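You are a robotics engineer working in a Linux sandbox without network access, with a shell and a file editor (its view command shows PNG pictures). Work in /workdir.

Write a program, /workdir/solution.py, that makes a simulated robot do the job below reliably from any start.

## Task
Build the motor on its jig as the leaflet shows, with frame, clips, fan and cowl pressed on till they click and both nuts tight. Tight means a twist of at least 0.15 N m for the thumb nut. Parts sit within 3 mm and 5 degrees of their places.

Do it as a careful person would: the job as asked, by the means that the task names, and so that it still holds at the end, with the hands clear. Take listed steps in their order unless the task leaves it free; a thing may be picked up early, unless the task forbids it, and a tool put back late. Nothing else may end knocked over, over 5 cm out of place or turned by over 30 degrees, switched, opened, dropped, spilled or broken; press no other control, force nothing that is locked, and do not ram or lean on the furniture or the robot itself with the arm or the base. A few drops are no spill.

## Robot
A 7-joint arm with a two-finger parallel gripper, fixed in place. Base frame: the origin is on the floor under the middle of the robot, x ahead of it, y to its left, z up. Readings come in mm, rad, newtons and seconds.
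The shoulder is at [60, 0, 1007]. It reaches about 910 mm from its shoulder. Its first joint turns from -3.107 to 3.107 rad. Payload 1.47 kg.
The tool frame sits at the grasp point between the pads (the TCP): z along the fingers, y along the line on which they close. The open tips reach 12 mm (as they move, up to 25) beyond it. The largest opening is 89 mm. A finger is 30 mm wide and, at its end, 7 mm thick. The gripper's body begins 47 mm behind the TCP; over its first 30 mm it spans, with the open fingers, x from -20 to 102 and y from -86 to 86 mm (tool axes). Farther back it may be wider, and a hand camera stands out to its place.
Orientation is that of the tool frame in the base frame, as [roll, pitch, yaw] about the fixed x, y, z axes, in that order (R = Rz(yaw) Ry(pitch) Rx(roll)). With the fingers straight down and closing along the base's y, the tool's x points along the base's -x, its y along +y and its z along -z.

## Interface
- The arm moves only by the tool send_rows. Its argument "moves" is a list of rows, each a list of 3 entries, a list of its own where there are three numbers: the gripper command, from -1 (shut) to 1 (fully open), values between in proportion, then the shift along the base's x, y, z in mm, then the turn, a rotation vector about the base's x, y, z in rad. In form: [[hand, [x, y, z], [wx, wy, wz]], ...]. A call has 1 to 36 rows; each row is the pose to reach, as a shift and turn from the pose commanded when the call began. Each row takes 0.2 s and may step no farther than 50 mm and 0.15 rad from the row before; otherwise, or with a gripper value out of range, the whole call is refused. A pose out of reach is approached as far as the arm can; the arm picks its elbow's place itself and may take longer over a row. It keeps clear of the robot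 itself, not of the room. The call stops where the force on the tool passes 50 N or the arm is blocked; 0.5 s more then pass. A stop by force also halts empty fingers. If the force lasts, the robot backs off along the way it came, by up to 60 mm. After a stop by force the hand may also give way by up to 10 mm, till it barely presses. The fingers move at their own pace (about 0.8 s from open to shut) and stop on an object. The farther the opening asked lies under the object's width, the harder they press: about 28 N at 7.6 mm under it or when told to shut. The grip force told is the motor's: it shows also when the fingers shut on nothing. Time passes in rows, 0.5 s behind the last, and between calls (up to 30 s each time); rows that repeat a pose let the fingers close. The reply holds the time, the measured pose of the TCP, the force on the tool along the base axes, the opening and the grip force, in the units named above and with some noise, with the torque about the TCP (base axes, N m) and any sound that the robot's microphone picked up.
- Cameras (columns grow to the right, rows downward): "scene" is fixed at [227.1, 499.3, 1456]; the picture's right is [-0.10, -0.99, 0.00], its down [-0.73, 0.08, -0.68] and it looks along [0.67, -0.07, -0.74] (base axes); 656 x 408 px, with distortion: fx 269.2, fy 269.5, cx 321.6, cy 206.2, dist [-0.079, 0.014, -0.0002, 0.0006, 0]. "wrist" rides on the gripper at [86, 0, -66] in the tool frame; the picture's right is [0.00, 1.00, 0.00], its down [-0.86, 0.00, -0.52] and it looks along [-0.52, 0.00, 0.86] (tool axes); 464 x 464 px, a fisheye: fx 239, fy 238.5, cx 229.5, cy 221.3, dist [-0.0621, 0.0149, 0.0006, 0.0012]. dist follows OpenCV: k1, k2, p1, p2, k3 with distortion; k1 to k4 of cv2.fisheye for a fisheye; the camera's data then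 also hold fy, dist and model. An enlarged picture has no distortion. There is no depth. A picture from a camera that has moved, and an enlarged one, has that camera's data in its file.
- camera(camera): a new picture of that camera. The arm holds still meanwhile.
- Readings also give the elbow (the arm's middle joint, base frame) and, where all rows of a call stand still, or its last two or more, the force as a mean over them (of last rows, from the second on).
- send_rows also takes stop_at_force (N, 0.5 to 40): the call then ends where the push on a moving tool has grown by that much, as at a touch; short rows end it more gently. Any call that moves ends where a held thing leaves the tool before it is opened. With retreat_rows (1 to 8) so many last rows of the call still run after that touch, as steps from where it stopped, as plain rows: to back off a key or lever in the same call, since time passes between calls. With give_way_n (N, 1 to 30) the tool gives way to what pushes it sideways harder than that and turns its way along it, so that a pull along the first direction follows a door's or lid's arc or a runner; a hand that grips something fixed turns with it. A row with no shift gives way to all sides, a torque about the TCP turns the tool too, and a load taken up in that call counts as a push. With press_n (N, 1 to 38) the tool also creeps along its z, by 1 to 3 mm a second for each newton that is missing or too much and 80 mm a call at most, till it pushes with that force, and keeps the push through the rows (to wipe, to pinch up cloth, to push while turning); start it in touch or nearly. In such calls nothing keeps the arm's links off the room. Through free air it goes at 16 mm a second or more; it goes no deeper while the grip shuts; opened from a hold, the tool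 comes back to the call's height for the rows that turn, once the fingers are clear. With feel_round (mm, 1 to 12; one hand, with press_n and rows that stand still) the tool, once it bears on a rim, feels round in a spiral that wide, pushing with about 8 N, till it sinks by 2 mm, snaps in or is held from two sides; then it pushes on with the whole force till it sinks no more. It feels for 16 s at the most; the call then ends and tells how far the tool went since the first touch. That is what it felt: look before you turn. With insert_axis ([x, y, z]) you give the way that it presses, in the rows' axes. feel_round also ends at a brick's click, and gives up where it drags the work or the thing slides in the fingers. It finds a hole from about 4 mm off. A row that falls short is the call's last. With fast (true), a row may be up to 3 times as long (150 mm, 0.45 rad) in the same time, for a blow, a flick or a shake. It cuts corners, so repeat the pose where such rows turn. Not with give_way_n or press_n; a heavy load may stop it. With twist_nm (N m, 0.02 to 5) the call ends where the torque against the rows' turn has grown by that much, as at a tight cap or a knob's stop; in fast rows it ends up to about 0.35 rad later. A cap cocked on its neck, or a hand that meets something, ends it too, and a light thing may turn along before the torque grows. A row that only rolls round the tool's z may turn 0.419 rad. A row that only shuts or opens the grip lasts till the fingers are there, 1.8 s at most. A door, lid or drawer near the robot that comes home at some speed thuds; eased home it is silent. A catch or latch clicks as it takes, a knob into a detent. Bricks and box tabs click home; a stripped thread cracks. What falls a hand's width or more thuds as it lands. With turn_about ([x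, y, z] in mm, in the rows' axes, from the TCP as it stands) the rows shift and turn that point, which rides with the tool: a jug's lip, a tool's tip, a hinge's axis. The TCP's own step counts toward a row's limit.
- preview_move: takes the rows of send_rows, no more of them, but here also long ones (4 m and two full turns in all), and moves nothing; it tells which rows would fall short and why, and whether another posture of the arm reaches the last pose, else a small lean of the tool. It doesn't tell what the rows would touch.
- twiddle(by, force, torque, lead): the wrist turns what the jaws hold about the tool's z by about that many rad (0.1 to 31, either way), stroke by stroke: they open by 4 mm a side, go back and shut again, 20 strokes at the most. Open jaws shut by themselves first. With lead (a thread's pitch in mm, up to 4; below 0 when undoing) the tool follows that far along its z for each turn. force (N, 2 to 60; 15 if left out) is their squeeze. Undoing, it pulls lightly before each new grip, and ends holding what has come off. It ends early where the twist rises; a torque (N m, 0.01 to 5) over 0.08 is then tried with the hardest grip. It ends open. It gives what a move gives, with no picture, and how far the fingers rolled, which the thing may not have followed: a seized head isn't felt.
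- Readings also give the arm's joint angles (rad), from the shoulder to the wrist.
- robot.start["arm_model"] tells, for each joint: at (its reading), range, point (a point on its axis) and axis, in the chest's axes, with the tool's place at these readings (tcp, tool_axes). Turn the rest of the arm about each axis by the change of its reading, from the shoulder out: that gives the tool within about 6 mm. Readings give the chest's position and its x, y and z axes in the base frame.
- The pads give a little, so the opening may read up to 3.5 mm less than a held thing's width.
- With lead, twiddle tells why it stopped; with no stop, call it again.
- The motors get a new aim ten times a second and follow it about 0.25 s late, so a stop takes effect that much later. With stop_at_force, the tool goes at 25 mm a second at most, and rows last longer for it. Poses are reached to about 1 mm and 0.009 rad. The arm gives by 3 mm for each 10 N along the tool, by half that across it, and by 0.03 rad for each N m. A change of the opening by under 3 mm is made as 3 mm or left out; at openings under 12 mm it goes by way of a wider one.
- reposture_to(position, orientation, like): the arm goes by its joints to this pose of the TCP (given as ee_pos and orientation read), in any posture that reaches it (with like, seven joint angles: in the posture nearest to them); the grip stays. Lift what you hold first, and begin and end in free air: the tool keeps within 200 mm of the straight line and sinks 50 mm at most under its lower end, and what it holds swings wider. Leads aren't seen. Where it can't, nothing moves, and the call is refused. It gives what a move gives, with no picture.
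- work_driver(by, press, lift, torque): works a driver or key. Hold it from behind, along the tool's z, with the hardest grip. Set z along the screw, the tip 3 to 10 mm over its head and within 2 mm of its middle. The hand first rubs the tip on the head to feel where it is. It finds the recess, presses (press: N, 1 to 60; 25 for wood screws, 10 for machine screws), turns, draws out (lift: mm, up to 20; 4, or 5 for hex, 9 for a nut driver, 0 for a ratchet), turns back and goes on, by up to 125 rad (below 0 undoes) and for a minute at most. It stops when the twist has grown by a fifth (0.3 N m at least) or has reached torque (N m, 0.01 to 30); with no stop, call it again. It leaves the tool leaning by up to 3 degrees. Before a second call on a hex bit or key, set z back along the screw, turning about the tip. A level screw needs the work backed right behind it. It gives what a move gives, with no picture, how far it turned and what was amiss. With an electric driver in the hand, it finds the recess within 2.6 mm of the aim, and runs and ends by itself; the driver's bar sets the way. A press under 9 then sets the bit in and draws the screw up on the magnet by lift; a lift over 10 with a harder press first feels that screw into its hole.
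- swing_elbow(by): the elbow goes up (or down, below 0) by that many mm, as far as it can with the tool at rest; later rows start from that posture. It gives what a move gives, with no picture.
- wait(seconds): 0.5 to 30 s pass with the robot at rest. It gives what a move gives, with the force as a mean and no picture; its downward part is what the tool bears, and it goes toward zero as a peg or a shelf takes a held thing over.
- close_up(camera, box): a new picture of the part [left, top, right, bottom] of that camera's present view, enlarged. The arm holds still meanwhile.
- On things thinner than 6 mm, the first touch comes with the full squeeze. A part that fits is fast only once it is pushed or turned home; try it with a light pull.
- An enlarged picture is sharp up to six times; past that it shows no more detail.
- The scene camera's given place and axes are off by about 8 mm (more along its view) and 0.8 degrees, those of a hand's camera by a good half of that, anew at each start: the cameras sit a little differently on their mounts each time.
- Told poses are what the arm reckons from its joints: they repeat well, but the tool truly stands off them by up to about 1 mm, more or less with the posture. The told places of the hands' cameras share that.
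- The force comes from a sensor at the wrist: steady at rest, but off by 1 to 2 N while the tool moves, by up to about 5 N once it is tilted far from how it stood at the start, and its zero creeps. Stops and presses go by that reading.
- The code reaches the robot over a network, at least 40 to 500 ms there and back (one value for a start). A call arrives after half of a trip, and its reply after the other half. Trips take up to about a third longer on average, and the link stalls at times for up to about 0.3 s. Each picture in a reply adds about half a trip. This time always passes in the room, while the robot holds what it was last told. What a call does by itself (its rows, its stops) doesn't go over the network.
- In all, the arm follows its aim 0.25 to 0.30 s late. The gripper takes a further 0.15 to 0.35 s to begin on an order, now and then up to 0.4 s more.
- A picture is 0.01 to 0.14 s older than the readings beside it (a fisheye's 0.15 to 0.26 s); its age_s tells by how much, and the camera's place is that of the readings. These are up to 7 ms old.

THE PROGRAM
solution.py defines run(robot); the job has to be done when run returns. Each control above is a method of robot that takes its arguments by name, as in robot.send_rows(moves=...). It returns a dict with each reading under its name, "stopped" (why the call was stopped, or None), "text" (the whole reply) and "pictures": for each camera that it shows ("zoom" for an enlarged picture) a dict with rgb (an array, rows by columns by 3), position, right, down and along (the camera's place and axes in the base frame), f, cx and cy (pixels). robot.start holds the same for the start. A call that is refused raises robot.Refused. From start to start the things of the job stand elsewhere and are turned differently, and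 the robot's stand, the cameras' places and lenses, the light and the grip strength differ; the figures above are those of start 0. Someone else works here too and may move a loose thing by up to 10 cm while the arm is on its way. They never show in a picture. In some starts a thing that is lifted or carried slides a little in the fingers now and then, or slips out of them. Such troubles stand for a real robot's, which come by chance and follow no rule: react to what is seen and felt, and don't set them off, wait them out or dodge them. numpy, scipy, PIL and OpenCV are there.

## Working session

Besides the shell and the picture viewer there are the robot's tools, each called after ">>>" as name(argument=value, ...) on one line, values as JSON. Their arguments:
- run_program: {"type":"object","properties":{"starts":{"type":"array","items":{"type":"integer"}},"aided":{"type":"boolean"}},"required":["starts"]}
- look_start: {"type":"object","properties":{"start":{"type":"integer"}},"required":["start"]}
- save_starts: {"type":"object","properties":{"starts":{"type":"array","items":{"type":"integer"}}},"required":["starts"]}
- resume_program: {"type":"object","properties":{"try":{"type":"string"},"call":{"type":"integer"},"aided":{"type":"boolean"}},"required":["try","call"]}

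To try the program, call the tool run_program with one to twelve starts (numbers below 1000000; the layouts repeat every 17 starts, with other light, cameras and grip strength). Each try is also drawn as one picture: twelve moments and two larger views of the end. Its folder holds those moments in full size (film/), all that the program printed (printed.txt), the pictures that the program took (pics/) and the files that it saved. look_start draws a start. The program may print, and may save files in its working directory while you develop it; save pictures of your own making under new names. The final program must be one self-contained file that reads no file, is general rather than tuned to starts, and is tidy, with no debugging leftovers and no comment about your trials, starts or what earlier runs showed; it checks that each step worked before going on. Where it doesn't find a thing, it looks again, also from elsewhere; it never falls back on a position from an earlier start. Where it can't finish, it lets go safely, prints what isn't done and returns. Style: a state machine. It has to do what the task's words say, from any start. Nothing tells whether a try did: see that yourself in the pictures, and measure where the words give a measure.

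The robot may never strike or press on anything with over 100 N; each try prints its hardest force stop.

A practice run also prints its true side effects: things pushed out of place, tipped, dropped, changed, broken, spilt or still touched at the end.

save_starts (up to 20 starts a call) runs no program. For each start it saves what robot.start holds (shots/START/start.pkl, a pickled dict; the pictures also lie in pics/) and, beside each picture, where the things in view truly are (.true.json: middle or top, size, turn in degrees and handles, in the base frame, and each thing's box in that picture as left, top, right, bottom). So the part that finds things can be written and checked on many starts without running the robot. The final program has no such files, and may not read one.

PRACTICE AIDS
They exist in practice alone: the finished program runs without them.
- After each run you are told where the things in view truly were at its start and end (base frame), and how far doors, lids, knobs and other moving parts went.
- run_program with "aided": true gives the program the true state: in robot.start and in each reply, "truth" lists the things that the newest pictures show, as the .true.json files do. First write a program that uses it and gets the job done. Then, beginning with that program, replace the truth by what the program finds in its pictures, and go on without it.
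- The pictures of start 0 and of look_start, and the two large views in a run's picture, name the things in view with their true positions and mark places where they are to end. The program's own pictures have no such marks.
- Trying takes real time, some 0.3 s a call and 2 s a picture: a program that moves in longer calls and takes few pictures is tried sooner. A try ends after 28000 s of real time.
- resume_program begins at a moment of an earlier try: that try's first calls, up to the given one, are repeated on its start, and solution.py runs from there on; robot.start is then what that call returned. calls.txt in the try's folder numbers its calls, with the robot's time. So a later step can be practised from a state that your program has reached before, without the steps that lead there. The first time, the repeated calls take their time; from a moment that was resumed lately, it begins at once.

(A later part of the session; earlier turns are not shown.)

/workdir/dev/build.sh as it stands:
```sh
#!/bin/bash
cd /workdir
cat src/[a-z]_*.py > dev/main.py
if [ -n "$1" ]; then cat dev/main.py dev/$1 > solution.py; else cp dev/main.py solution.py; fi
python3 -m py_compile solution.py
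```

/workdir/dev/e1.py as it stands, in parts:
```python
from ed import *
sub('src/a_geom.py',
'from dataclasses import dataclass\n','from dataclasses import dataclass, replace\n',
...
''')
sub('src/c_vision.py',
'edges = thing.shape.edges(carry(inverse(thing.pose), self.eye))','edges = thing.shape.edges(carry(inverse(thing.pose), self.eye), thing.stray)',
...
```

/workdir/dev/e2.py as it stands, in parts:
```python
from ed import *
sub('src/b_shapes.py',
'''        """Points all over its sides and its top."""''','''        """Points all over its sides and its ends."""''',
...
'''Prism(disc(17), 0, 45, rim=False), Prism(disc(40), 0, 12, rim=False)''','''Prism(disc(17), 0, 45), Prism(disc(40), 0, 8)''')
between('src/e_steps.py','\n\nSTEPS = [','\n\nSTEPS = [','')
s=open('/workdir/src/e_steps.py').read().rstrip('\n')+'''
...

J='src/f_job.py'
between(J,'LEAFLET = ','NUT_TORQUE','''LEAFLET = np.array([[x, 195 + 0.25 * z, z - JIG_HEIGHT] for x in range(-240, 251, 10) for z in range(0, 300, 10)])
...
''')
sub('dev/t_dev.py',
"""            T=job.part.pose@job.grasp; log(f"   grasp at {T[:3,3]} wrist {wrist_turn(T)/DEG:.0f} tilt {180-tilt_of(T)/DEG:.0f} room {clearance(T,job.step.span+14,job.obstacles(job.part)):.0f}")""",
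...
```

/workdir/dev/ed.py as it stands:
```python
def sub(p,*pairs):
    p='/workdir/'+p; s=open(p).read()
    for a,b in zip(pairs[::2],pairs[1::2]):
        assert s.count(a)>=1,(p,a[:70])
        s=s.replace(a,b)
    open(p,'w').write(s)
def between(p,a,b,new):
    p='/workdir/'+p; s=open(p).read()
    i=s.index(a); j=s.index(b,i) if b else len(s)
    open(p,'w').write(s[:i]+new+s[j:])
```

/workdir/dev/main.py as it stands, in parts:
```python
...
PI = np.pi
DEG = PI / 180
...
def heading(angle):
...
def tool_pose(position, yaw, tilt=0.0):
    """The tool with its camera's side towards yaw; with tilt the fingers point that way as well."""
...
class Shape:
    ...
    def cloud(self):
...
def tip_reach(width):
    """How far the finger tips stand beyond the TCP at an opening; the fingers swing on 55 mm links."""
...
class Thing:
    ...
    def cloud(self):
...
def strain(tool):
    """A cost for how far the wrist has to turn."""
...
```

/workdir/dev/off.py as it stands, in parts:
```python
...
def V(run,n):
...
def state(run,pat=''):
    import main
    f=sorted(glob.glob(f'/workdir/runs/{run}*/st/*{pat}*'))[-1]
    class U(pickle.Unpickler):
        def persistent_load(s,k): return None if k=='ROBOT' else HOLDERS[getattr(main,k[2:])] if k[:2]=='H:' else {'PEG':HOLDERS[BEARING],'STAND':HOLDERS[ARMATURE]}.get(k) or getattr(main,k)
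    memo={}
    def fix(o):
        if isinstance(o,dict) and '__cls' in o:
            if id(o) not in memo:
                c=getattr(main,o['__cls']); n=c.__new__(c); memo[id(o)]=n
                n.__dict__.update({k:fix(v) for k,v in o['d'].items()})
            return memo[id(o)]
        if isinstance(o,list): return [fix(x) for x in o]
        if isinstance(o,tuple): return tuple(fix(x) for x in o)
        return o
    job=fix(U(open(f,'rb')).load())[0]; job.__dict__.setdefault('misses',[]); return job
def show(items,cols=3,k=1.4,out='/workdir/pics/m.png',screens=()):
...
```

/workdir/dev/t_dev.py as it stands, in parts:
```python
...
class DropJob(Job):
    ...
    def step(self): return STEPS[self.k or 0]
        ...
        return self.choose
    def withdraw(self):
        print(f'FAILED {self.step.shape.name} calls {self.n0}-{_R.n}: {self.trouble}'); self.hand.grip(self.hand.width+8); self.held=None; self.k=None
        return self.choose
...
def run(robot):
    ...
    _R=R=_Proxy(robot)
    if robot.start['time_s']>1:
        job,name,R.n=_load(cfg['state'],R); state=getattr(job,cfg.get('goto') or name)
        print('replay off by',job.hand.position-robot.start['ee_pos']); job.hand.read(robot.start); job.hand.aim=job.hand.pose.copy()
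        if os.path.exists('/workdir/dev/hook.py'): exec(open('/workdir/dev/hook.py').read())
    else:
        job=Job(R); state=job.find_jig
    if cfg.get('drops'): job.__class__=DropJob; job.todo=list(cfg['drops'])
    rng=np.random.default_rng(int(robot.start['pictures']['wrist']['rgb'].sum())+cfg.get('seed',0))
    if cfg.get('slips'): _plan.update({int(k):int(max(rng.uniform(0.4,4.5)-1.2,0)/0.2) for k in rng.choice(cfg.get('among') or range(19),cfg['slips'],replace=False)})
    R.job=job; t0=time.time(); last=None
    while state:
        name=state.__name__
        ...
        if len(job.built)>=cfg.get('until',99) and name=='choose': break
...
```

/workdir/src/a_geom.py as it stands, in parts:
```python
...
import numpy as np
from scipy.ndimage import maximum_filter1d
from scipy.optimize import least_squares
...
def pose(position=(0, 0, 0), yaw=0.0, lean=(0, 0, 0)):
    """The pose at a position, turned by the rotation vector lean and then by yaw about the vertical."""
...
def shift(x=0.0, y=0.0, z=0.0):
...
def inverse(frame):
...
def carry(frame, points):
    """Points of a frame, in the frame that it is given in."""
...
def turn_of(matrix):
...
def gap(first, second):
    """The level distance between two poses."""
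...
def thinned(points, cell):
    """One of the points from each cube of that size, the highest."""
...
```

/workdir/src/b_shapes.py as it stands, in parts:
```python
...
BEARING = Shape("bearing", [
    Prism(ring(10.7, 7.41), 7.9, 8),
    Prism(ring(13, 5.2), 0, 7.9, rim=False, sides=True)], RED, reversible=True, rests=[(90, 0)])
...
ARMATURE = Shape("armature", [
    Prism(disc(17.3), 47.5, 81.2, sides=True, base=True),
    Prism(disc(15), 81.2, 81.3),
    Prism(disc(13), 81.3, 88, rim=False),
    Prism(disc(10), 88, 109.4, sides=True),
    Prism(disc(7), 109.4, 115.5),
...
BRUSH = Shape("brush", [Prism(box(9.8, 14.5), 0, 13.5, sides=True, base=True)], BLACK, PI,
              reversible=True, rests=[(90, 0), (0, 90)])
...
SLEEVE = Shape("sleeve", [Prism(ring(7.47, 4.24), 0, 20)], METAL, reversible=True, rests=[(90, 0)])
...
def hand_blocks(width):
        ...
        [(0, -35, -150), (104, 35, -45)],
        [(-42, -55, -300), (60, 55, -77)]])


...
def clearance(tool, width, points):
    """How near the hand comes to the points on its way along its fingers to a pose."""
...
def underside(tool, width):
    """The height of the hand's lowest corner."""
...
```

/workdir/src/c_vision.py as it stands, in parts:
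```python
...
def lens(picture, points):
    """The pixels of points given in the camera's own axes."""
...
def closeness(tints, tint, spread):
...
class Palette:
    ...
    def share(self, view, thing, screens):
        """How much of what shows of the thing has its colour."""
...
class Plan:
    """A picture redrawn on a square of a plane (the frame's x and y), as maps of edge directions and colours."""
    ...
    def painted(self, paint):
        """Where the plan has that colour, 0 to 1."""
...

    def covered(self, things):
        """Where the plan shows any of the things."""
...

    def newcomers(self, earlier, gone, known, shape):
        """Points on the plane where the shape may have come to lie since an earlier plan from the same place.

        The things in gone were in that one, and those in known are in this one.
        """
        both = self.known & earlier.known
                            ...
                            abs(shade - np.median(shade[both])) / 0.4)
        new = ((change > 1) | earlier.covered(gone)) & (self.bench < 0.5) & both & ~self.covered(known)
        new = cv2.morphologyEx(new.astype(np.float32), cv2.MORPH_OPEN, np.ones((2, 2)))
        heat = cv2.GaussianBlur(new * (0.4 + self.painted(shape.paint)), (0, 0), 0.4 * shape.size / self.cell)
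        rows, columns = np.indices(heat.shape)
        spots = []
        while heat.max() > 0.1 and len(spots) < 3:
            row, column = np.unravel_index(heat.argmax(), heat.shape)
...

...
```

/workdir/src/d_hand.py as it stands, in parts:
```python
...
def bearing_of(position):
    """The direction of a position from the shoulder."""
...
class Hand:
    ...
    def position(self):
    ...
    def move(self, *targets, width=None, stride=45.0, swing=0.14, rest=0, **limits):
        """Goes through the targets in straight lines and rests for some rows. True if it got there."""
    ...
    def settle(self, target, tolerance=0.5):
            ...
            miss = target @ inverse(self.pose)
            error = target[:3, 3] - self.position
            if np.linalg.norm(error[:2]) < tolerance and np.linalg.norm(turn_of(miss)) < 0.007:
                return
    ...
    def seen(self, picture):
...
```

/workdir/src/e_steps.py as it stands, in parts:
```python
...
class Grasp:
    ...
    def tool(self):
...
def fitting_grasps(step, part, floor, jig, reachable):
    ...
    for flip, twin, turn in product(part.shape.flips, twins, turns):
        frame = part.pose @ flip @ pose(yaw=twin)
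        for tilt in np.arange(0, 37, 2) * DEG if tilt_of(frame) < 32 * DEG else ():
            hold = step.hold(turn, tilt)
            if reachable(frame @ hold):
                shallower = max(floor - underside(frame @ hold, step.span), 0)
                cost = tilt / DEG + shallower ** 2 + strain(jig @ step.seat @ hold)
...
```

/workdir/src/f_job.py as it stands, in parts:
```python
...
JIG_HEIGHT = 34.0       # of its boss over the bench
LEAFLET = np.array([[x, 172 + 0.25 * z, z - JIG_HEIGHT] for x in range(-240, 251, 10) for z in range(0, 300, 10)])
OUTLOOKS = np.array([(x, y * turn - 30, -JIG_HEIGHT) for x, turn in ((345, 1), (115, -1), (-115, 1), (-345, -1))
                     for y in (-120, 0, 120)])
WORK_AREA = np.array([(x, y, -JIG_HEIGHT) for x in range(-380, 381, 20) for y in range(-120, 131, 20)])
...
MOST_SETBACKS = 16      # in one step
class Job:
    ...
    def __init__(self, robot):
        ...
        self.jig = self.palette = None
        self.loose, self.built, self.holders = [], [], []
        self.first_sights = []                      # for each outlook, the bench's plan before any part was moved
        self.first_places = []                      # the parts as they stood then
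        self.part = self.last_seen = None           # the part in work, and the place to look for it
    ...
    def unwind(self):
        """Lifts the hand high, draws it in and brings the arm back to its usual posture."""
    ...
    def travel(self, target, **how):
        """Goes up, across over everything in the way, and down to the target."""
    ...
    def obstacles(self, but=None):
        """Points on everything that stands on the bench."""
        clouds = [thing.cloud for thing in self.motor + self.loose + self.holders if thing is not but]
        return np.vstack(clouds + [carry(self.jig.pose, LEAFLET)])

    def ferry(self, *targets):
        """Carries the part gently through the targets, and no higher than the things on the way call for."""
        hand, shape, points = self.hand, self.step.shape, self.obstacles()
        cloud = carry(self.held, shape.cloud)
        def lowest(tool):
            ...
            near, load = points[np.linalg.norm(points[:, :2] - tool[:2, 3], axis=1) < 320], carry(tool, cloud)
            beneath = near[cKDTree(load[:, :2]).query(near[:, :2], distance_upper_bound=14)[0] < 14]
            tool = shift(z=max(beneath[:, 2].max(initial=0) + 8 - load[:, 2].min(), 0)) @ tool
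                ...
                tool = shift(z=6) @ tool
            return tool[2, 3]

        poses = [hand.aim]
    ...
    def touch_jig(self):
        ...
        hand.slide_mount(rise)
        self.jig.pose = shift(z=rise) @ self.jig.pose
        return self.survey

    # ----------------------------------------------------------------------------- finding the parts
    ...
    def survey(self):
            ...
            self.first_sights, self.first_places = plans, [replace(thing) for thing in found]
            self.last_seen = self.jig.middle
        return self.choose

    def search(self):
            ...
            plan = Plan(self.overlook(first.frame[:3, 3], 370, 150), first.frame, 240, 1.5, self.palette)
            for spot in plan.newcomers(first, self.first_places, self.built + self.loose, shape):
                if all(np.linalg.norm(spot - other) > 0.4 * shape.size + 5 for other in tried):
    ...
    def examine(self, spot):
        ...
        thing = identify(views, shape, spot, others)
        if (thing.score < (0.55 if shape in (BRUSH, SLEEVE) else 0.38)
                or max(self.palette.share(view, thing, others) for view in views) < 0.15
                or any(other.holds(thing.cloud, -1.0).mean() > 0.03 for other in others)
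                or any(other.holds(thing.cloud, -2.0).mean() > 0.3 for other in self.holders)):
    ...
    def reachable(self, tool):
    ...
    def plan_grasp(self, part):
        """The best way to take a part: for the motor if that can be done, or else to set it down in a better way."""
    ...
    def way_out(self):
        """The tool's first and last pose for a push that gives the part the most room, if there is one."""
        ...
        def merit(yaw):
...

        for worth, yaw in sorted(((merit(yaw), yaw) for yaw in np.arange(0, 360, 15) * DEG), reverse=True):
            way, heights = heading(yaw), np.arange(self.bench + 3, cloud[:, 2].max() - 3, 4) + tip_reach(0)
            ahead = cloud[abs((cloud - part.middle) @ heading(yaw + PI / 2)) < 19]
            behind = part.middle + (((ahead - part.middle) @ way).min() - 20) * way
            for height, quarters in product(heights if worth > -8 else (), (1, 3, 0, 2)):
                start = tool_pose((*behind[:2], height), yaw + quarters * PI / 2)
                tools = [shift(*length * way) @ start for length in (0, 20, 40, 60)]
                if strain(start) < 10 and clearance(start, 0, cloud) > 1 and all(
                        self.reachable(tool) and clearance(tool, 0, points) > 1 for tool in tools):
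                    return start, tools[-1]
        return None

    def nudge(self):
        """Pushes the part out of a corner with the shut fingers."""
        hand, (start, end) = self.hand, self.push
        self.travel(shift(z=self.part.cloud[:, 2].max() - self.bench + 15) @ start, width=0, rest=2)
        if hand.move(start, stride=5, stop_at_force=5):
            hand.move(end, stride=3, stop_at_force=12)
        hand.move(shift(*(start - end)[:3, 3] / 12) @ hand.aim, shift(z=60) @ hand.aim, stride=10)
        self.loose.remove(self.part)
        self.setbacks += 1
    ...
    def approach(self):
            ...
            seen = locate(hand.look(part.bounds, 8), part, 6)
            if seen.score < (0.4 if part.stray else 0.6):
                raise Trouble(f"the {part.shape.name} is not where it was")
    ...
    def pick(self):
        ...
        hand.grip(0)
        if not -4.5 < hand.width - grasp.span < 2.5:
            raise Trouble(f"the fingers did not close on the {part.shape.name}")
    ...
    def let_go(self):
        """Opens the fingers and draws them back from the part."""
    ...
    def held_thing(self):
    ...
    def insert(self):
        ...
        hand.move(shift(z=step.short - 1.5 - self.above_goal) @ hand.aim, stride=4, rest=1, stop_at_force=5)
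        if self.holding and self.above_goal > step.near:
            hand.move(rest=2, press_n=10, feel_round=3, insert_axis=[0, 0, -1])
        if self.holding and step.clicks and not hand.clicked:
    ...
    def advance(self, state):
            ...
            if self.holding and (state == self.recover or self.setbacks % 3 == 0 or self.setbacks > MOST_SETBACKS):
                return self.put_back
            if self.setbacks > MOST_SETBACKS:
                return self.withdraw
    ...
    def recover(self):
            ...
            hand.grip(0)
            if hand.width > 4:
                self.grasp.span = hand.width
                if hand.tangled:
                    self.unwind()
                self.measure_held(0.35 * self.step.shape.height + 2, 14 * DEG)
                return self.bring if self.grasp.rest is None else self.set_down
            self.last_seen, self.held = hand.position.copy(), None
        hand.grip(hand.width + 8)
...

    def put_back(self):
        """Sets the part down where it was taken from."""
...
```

```bash
cd /workdir/dev; rm hook.py; cat > /tmp/e4.py <<'EOF'
from ed import *
F='src/f_job.py'
sub('dev/t_dev.py',"robot.start['pictures']['wrist']['rgb']","job.hand.lens['rgb']")
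sub('src/b_shapes.py','[(-42, -55, -300), (60, 55, -77)]','[(-56, -55, -300), (60, 55, -82)]')
sub('src/a_geom.py','import maximum_filter1d','import maximum_filter1d, minimum_filter1d')
sub('src/d_hand.py','''            error = target[:3, 3] - self.position
            if np.linalg.norm(error[:2]) <''','''            error = (target[:3, 3] - self.position) * [1, 1, 0]
            if np.linalg.norm(error) <''')
sub('src/e_steps.py','''        frame = part.pose @ flip @ pose(yaw=twin)
        for tilt''','''        frame = part.pose @ flip @ pose(yaw=twin)
        lowest = max(floor, frame[2, 3] + step.tips - 1) if step.short else floor
        for tilt''','shallower = max(floor - underside(frame @ hold','shallower = max(lowest - underside(frame @ hold')
sub('src/c_vision.py','''    def covered(self, things):''','''    def bare(self, points):
        """Whether the plan shows bare bench at each of the points."""
        cells = (carry(inverse(self.frame), points)[..., :2] / self.cell + self.count).astype(np.float32)
        return cv2.remap(self.bench, cells[..., 0], cells[..., 1], cv2.INTER_LINEAR) > 0.5

    def covered(self, things):''',
'''    def newcomers(self, earlier, gone, known, shape):''','''    def newcomers(self, earlier, gone, known, holders, shape):''',
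'''        The things in gone were in that one, and those in known are in this one.
''','''        The things in gone were in that one, and those in known are in this one. An emptied holder counts for little.
''',
'''        new = ((change > 1) | earlier.covered(gone)) & (self.bench < 0.5) & both & ~self.covered(known)
        new = cv2.morphologyEx(new.astype(np.float32), cv2.MORPH_OPEN, np.ones((2, 2)))
        heat = cv2.GaussianBlur(new * (0.4 + self.painted(shape.paint)), (0, 0), 0.4 * shape.size / self.cell)
''','''        left = earlier.covered(gone)
        new = ((change > 1) | left) & (self.bench < 0.5) & both & ~self.covered(known)
        new = cv2.morphologyEx(new.astype(np.float32), cv2.MORPH_OPEN, np.ones((2, 2)))
        emptied = left & self.covered(holders) & (closeness(self.tints, self.palette.grey, 0.12) > 0.5)
        weight = (0.4 + self.painted(shape.paint)) * np.where(emptied, 0.15, 1)
        heat = cv2.GaussianBlur(new * weight, (0, 0), 0.4 * shape.size / self.cell)
''','len(spots) < 3','len(spots) < 4')
sub(F,'''LEAFLET = np.array([[x, 172 + 0.25 * z, z - JIG_HEIGHT] for x in range(-240, 251, 10) for z in range(0, 300, 10)])
''','''BACK_AREA = np.array([[(x, y, -JIG_HEIGHT) for y in range(176, 280, 4)] for x in range(-240, 251, 10)], float)
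''',
'''        self.loose, self.built, self.holders = [], [], []
''','''        self.loose, self.built, self.holders = [], [], []
        self.leaflet = None                         # points on it
''',
'''clouds + [carry(self.jig.pose, LEAFLET)])
''','''clouds + [self.leaflet])

    def place_leaflet(self, plans):
        """Takes the leaflet as a wall that leans back from where the plans cease to show bare bench behind the jig."""
        bare = np.zeros(BACK_AREA.shape[:2], bool)
        for plan in plans:
            bare |= plan.bare(carry(self.jig.pose, BACK_AREA))
        depths = minimum_filter1d(np.maximum(np.cumprod(bare, axis=1).sum(1) - 2, 0), 3)
        feet = BACK_AREA[np.arange(len(depths)), depths]
        self.leaflet = carry(self.jig.pose, np.vstack([feet + [0, 0.25 * z, z] for z in range(0, 300, 10)]))
''',
'''        self.jig.pose = shift(z=rise) @ self.jig.pose
''','''        self.jig.pose = shift(z=rise) @ self.jig.pose
        self.place_leaflet([])
''',
'''            self.last_seen = self.jig.middle
''','''            self.last_seen = self.jig.middle
            self.place_leaflet(plans)
''',
'self.built + self.loose, shape)','self.built + self.loose, self.holders, shape)',
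'''        if (thing.score < (0.55 if shape in (BRUSH, SLEEVE) else 0.38)
                or max(self.palette.share(view, thing, others) for view in views) < 0.15
''','''        painted = max(self.palette.share(view, thing, others) for view in views) > 0.15
        if (thing.score < (0.38 if painted and shape not in (BRUSH, SLEEVE) else 0.55) or not (painted or shape is BEARING)
''',
'''            if seen.score < (0.4 if part.stray else 0.6):''','''            if seen.score < (0.4 if part.stray else max(0.7 - 0.02 * self.setbacks, 0.55)):''',
'''        if not -4.5 < hand.width - grasp.span < 2.5:''','''        if abs(hand.width - grasp.span) > (1.5 + 0.1 * self.setbacks if grasp.rest is None else 4):''',
'''        if self.holding and self.above_goal > step.near:
            raise''','''        if self.holding and (self.above_goal > step.near or gap(self.held_thing.pose, self.goal) > 5):
            raise''',
'''    def ferry(self, *targets):
        """Carries the part gently through the targets, and no higher than the things on the way call for."""
''','''    def ferry(self, *targets, doubt=0.0):
        """Carries the part gently through the targets, and no higher than the things on the way call for.

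        It may hang out of its known place in the fingers by as much as doubt.
        """
''',
'''distance_upper_bound=14)[0] < 14]''','''distance_upper_bound=14 + doubt)[0] < np.inf]''',
'''            return tool[2, 3]
''','''            return tool[2, 3] + doubt
''',
'''                return self.put_back
''','''                return self.put_down
''',
'''            if hand.width > 4:
                self.grasp.span = hand.width
                if hand.tangled:
                    self.unwind()
''','''            if hand.width > 4:
                slid, self.grasp.span = abs(hand.width - self.grasp.span) > 3, hand.width
                if slid and self.step.shape is not ARMATURE:
                    return self.put_down
                if hand.tangled:
                    self.unwind()
''')
between(F,'    def put_back(self):','    def withdraw(self):','''    def put_down(self):
        """Lowers what the fingers hold onto the nearest free spot, however it hangs in them, and lets go."""
        hand, size, points = self.hand, self.step.shape.size, thinned(self.obstacles(), 6)
        low = shift(z=self.bench + 1 - underside(hand.aim, hand.width)) @ hand.aim
        spots = np.vstack([hand.position, carry(self.jig.pose, WORK_AREA)])[:, :2]
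        room = cKDTree(points[:, :2]).query(spots)[0]
        costs = 0.05 * np.linalg.norm(spots - spots[0], axis=1) + np.maximum(size + 15 - room, 0)
        places = (pose((*spot, low[2, 3]), bearing_of(spot) - bearing_of(spots[0])) @ pose(lean=turn_of(low))
                  for spot in spots[np.argsort(costs)])
        place = next((tool for tool in places if self.reachable(tool) and clearance(tool, hand.width + 10, points) > 3), low)
        if gap(place, low) > 1:
            self.ferry(shift(z=2 * size + 10) @ place, doubt=size)
        hand.move(place, stride=4, rest=1, stop_at_force=3)
        self.let_go()
        self.last_seen = hand.position.copy()
        return self.search if self.setbacks <= MOST_SETBACKS else self.withdraw

''')
EOF
PYTHONPATH=. python3 /tmp/e4.py; cd ..; dev/build.sh t_dev.py
sed -i "s/job.__dict__.setdefault('misses',\[\]); return job/job.__dict__.setdefault('misses',[]); 'leaflet' in job.__dict__ or job.place_leaflet([]); return job/" dev/off.py
cat > dev/x15.py <<'EOF'
from off import *
import re
ims=[]
for run in ('025_start4','025_start8','025_start10','025_start13','025_start14','025_start15'):
    job=state(run,'0044_0_choose') if glob.glob(f'/workdir/runs/{run}/st/0044_0_choose*') else state(run,'_0_choose')
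    ns=sorted(int(f[-8:-4]) for f in glob.glob(f'/workdir/runs/{run}/views/*'))[:12]
    plans=[Plan(V(run,n),pose(s),240,1.5,job.palette) for n,s in zip(ns,carry(job.jig.pose,OUTLOOKS))]
    job.place_leaflet(plans)
    print(run,carry(inverse(job.jig.pose),job.leaflet)[:50:2,1].round().astype(int))
    if run=='025_start10':
        firsts=plans
        j2=state(run,'0417_13') if glob.glob(f'/workdir/runs/{run}/st/0417_13*') else state(run,'_13_choose')
        j2=state(run,sorted(glob.glob(f'/workdir/runs/{run}/st/*_13_choose*'))[0].split('/')[-1])
        p=[t for t in j2.loose if t.shape is BEARING][0]; j2.leaflet=job.leaflet
        g=j2.plan_grasp(p); print('bearing cost',g.cost); j2.part=p; print(j2.way_out() is not None)
        j2.loose.remove(p)
        for n in sorted(int(f[-8:-4]) for f in glob.glob(f'/workdir/runs/{run}/views/*')):
            if 417<n<515:
                v=V(run,n)
                for f in firsts:
                    if np.linalg.norm(v.eye-f.view.eye)<3:
                        print(n,[carry(inverse(job.jig.pose),s)[:2].round().tolist() for s in Plan(v,f.frame,240,1.5,job.palette).newcomers(f,j2.first_places,j2.built+j2.loose,j2.holders,BEARING)])
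EOF
cd dev; python3 x15.py; python3 x7.py
```

```text
025_start4 [176 176 176 176 176 176 176 176 176 176 176 176 176 176 176 176 176 176 176 176 176 176 204 240 240]
025_start8 [200 200 204 204 204 204 204 208 208 208 208 208 208 212 212 212 212 212 212 216 216 252 240 236 240]
025_start10 [272 180 180 180 180 184 184 184 184 184 184 184 188 188 188 188 188 188 188 188 192 192 192 244 248]
bearing cost inf
False
422 [[113.0, 118.0], [262.0, 100.0], [278.0, 105.0], [294.0, 113.0]]
436 [[112.0, 121.0]]
450 [[-346.0, 53.0]]
464 [[106.0, 120.0], [332.0, 107.0], [316.0, 112.0], [346.0, 97.0]]
474 []
476 []
478 []
484 []
486 []
488 []
502 []
512 []
025_start13 [272 244 208 176 176 176 176 176 176 176 176 180 184 192 196 204 208 212 220 224 232 236 244 240 240]
025_start14 [176 176 176 176 176 176 176 176 176 176 176 176 176 176 176 176 176 176 272 272 264 252 244 240 240]
025_start15 [228 224 220 216 212 208 204 200 196 192 188 184 180 176 176 176 176 176 176 176 176 176 200 228 240]
sleeve   (90, 0)      cost 39 span 14.9 tilt 20 wrist -47 tip h 5.8 under 0.0 len 8 to 0 slant 70 drop 0.0 tip own [-0. -2. 16.] 0.8s 2.5s [-340.  -80.] 62
magnet   (90, 0)      cost 46 span 40.1 tilt 10 wrist 82 tip h 3.2 under 0.0 len 8 to 0 slant 80 drop 0.0 tip own [ 0. 14. 37.] 2.0s 1.8s [-340. -100.] 62
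magnet   (-90, 0)     cost 36 span 40.1 tilt 30 wrist 83 tip h 8.2 under 0.0 len 19 to 0 slant 60 drop 0.0 tip own [ 0. 16. 19.] 2.6s 2.3s [-380. -100.] 62
brush    (0, 90)      cost 44 span 14.5 tilt 20 wrist 40 tip h 5.8 under 0.0 len 4 to 0 slant 70 drop 0.0 tip own [-1.  0. 17.] 0.6s 2.5s [-340.  -80.] 63
clip     (90, 0)      cost 35 span 19.2 tilt 25 wrist -47 tip h 7.0 under 0.0 len 12 to 0 slant 65 drop 0.0 tip own [ 0.  0. 15.] 0.4s 2.7s [-260.  -60.] -62
clip     (0, 90)      cost 36 span 13.1 tilt 15 wrist 40 tip h 4.5 under 0.0 len 11 to 0 slant 75 drop 0.0 tip own [ 5. -0. 27.] 0.4s 2.6s [-300.  -80.] 62
clip     (180, 0)     cost 60 span 19.1 tilt 25 wrist -47 tip h 7.0 under -0.0 len 12 to 90 slant 65 drop 0.0 tip own [ 0.  8. 10.] 0.9s 2.8s [-260.  -60.] -62
thumb nut(90, 0)      cost 38 span 22.8 tilt 20 wrist -47 tip h 5.8 under 0.0 len 8 to 0 slant 70 drop 0.0 tip own [ 0. -6. 18.] 0.4s 2.8s [-300.  -80.] 62
thumb nut(180, 0)     cost 70 span 14.6 tilt 30 wrist -47 tip h 8.2 under -0.0 len 3 to 90 slant 60 drop 0.0 tip own [0. 8. 7.] 0.7s 2.8s [-360.  -80.] 62
brush    (90, 0)      cost 35 span 9.8 tilt 25 wrist -47 tip h 7.0 under 0.0 len 13 to 0 slant 65 drop 0.0 tip own [ 0. -0. 15.] 0.6s 2.8s [-340.  -80.] 62
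fan      (180, 0)     cost 60 span 44.9 tilt 30 wrist -48 tip h 8.2 under 0.0 len 14 to 90 slant 60 drop 0.0 tip own [-0. -8.  7.] 1.9s 2.4s [-360. -100.] 62
fan      (90, 0)      cost 35 span 44.9 tilt 30 wrist -47 tip h 14.5 under 6.3 len 13 to 0 slant 60 drop 0.0 tip own [ 0. -8. 15.] 1.0s 2.4s [-340. -100.] 61
cowl     (90, 0)      cost 34 span 57.6 tilt 30 wrist -48 tip h 20.8 under 12.6 len 20 to 0 slant 60 drop 0.0 tip own [ 0. -8. 17.] 1.8s 2.1s [-340. -100.] 61
brush pla(180, 0)     cost 59 span 58.0 tilt 25 wrist -6 tip h 7.0 under 0.0 len 11 to 90 slant 65 drop 0.0 tip own [-10.  -0.   4.] 1.1s 1.1s [-380. -120.] 62
fan end s(180, 0)     cost 59 span 58.0 tilt 25 wrist -6 tip h 7.0 under 0.0 len 16 to 90 slant 65 drop 0.0 tip own [-10.  -0.   9.] 1.3s 1.1s [-380. -120.] 62
armature (76, 0)      cost 35 span 34.6 tilt 31 wrist -94 tip h 15.7 under 7.3 len 14 to 0 slant 45 drop 0.0 tip own [-0. -9. 78.] 1.7s 0.1s [-325.   49.] 0
frame (90, 0, 12) none
armature (90, 0)      cost 36 span 34.6 tilt 30 wrist -94 tip h 9.3 under 1.1 len 14 to 0 slant 60 drop 0.0 tip own [-0. -8. 80.] 1.8s 0.0s [-325.   49.] -61
armature (101, 0)     cost 36 span 34.6 tilt 31 wrist -94 tip h 9.9 under 1.5 len 14 to 0 slant 70 drop 0.0 tip own [-0. -7. 82.] 1.5s 0.0s [-325.   49.] 61
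cowl     (180, 0)     cost 60 span 57.6 tilt 30 wrist -48 tip h 8.2 under 0.0 len 24 to 90 slant 60 drop 0.0 tip own [  0. -10.  16.] 3.4s 2.1s [-360. -100.] 62
bearing  (90, 0)      cost 41 span 26.0 tilt 25 wrist -47 tip h 7.0 under 0.0 len 9 to 0 slant 65 drop 1.4 tip own [-0. -6. 13.] 0.8s 2.6s [-300.  -80.] 62
drive end(180, 0)     cost 59 span 58.0 tilt 25 wrist -6 tip h 8.1 under 1.1 len 15 to 90 slant 65 drop 0.0 tip own [-8.  0. 16.] 2.8s 1.1s [-380. -120.] 61
```

```bash
cd /workdir/dev; cat > /tmp/e5.py <<'EOF'
from ed import *
F='src/f_job.py'
between(F,'''        for worth, yaw in sorted(((merit''','''    def nudge(self):''','''        for worth, yaw in sorted(((merit(yaw), yaw) for yaw in np.arange(0, 360, 15) * DEG), reverse=True):
            way, heights = heading(yaw), np.arange(self.bench + 2, cloud[:, 2].max() - 4, 4)
            ahead = cloud[abs((cloud - part.middle) @ heading(yaw + PI / 2)) < 19]
            behind = part.middle + (((ahead - part.middle) @ way).min() - 20) * way
            for height, tilt, quarters in product(heights if worth > -15 else (), (0, 30 * DEG), (1, 3, 0, 2)):
                start = tool_pose(behind, yaw + quarters * PI / 2, tilt) @ shift(z=-tip_reach(0))
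                tools = [shift(*length * way[:2], height - underside(start, 0)) @ start for length in (0, 20, 40, 60)]
                if strain(start) < 10 and clearance(tools[0], 0, cloud) > 1 and all(
                        self.reachable(tool) and clearance(tool, 0, points) > 1 for tool in tools):
                    return tools[0], tools[-1]
        return None

''')
sub(F,'''        self.travel(shift(z=self.part.cloud[:, 2].max() - self.bench + 15) @ start, width=0, rest=2)
''','''        back = shift(z=self.bench - self.part.cloud[:, 2].max() - 20)
        self.travel(start @ back, width=0, rest=2)
''','''shift(z=60) @ hand.aim, stride=10)
        self.loose''','''hand.aim @ back, stride=10)
        self.loose''')
EOF
PYTHONPATH=. python3 /tmp/e5.py; cd ..; dev/build.sh t_dev.py; cd dev; python3 x15.py | grep -A1 "bearing cost"; timeout 500 python3 x14.py start1/0271 start1/0294 start4/0156 start4/0312 start9/0380 start6/0640 start9/0476
```

```text
bearing cost inf
True
024_start1 0271_0_choose.pkl brush plate [278.  31. -24.] tilt 12 cost 203 (array([210.,  19.,  -3.]), array([270.,  19.,  -3.])) 4.0s
024_start1 0294_0_choose.pkl brush plate [293.  26. -24.] tilt 8 cost 235 (array([228.,  30.,   1.]), array([286.,  15.,   1.])) 1.2s
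024_start4 0156_0_choose.pkl armature [-235.  134.  -16.] tilt 90 cost 301 (array([-186.,   84.,   -3.]), array([-228.,  127.,   -3.])) 6.4s
024_start4 0312_0_choose.pkl brush plate [280. 102. -16.] tilt 163 cost inf None 0.9s
024_start6 0640_0_choose.pkl sleeve [164.  85. -26.] tilt 85 cost 225 None 6.4s
024_start9 0380_0_choose.pkl brush plate [265. 132. -25.] tilt 12 cost inf None 1.7s
024_start9 0476_0_set_down.pkl brush slant 75 there is no room to set the brush down 15.5s
```

```bash
cd /workdir; echo '{"until":99,"slips":5}' > dev/cfg.json
```

```text
(no output)
```

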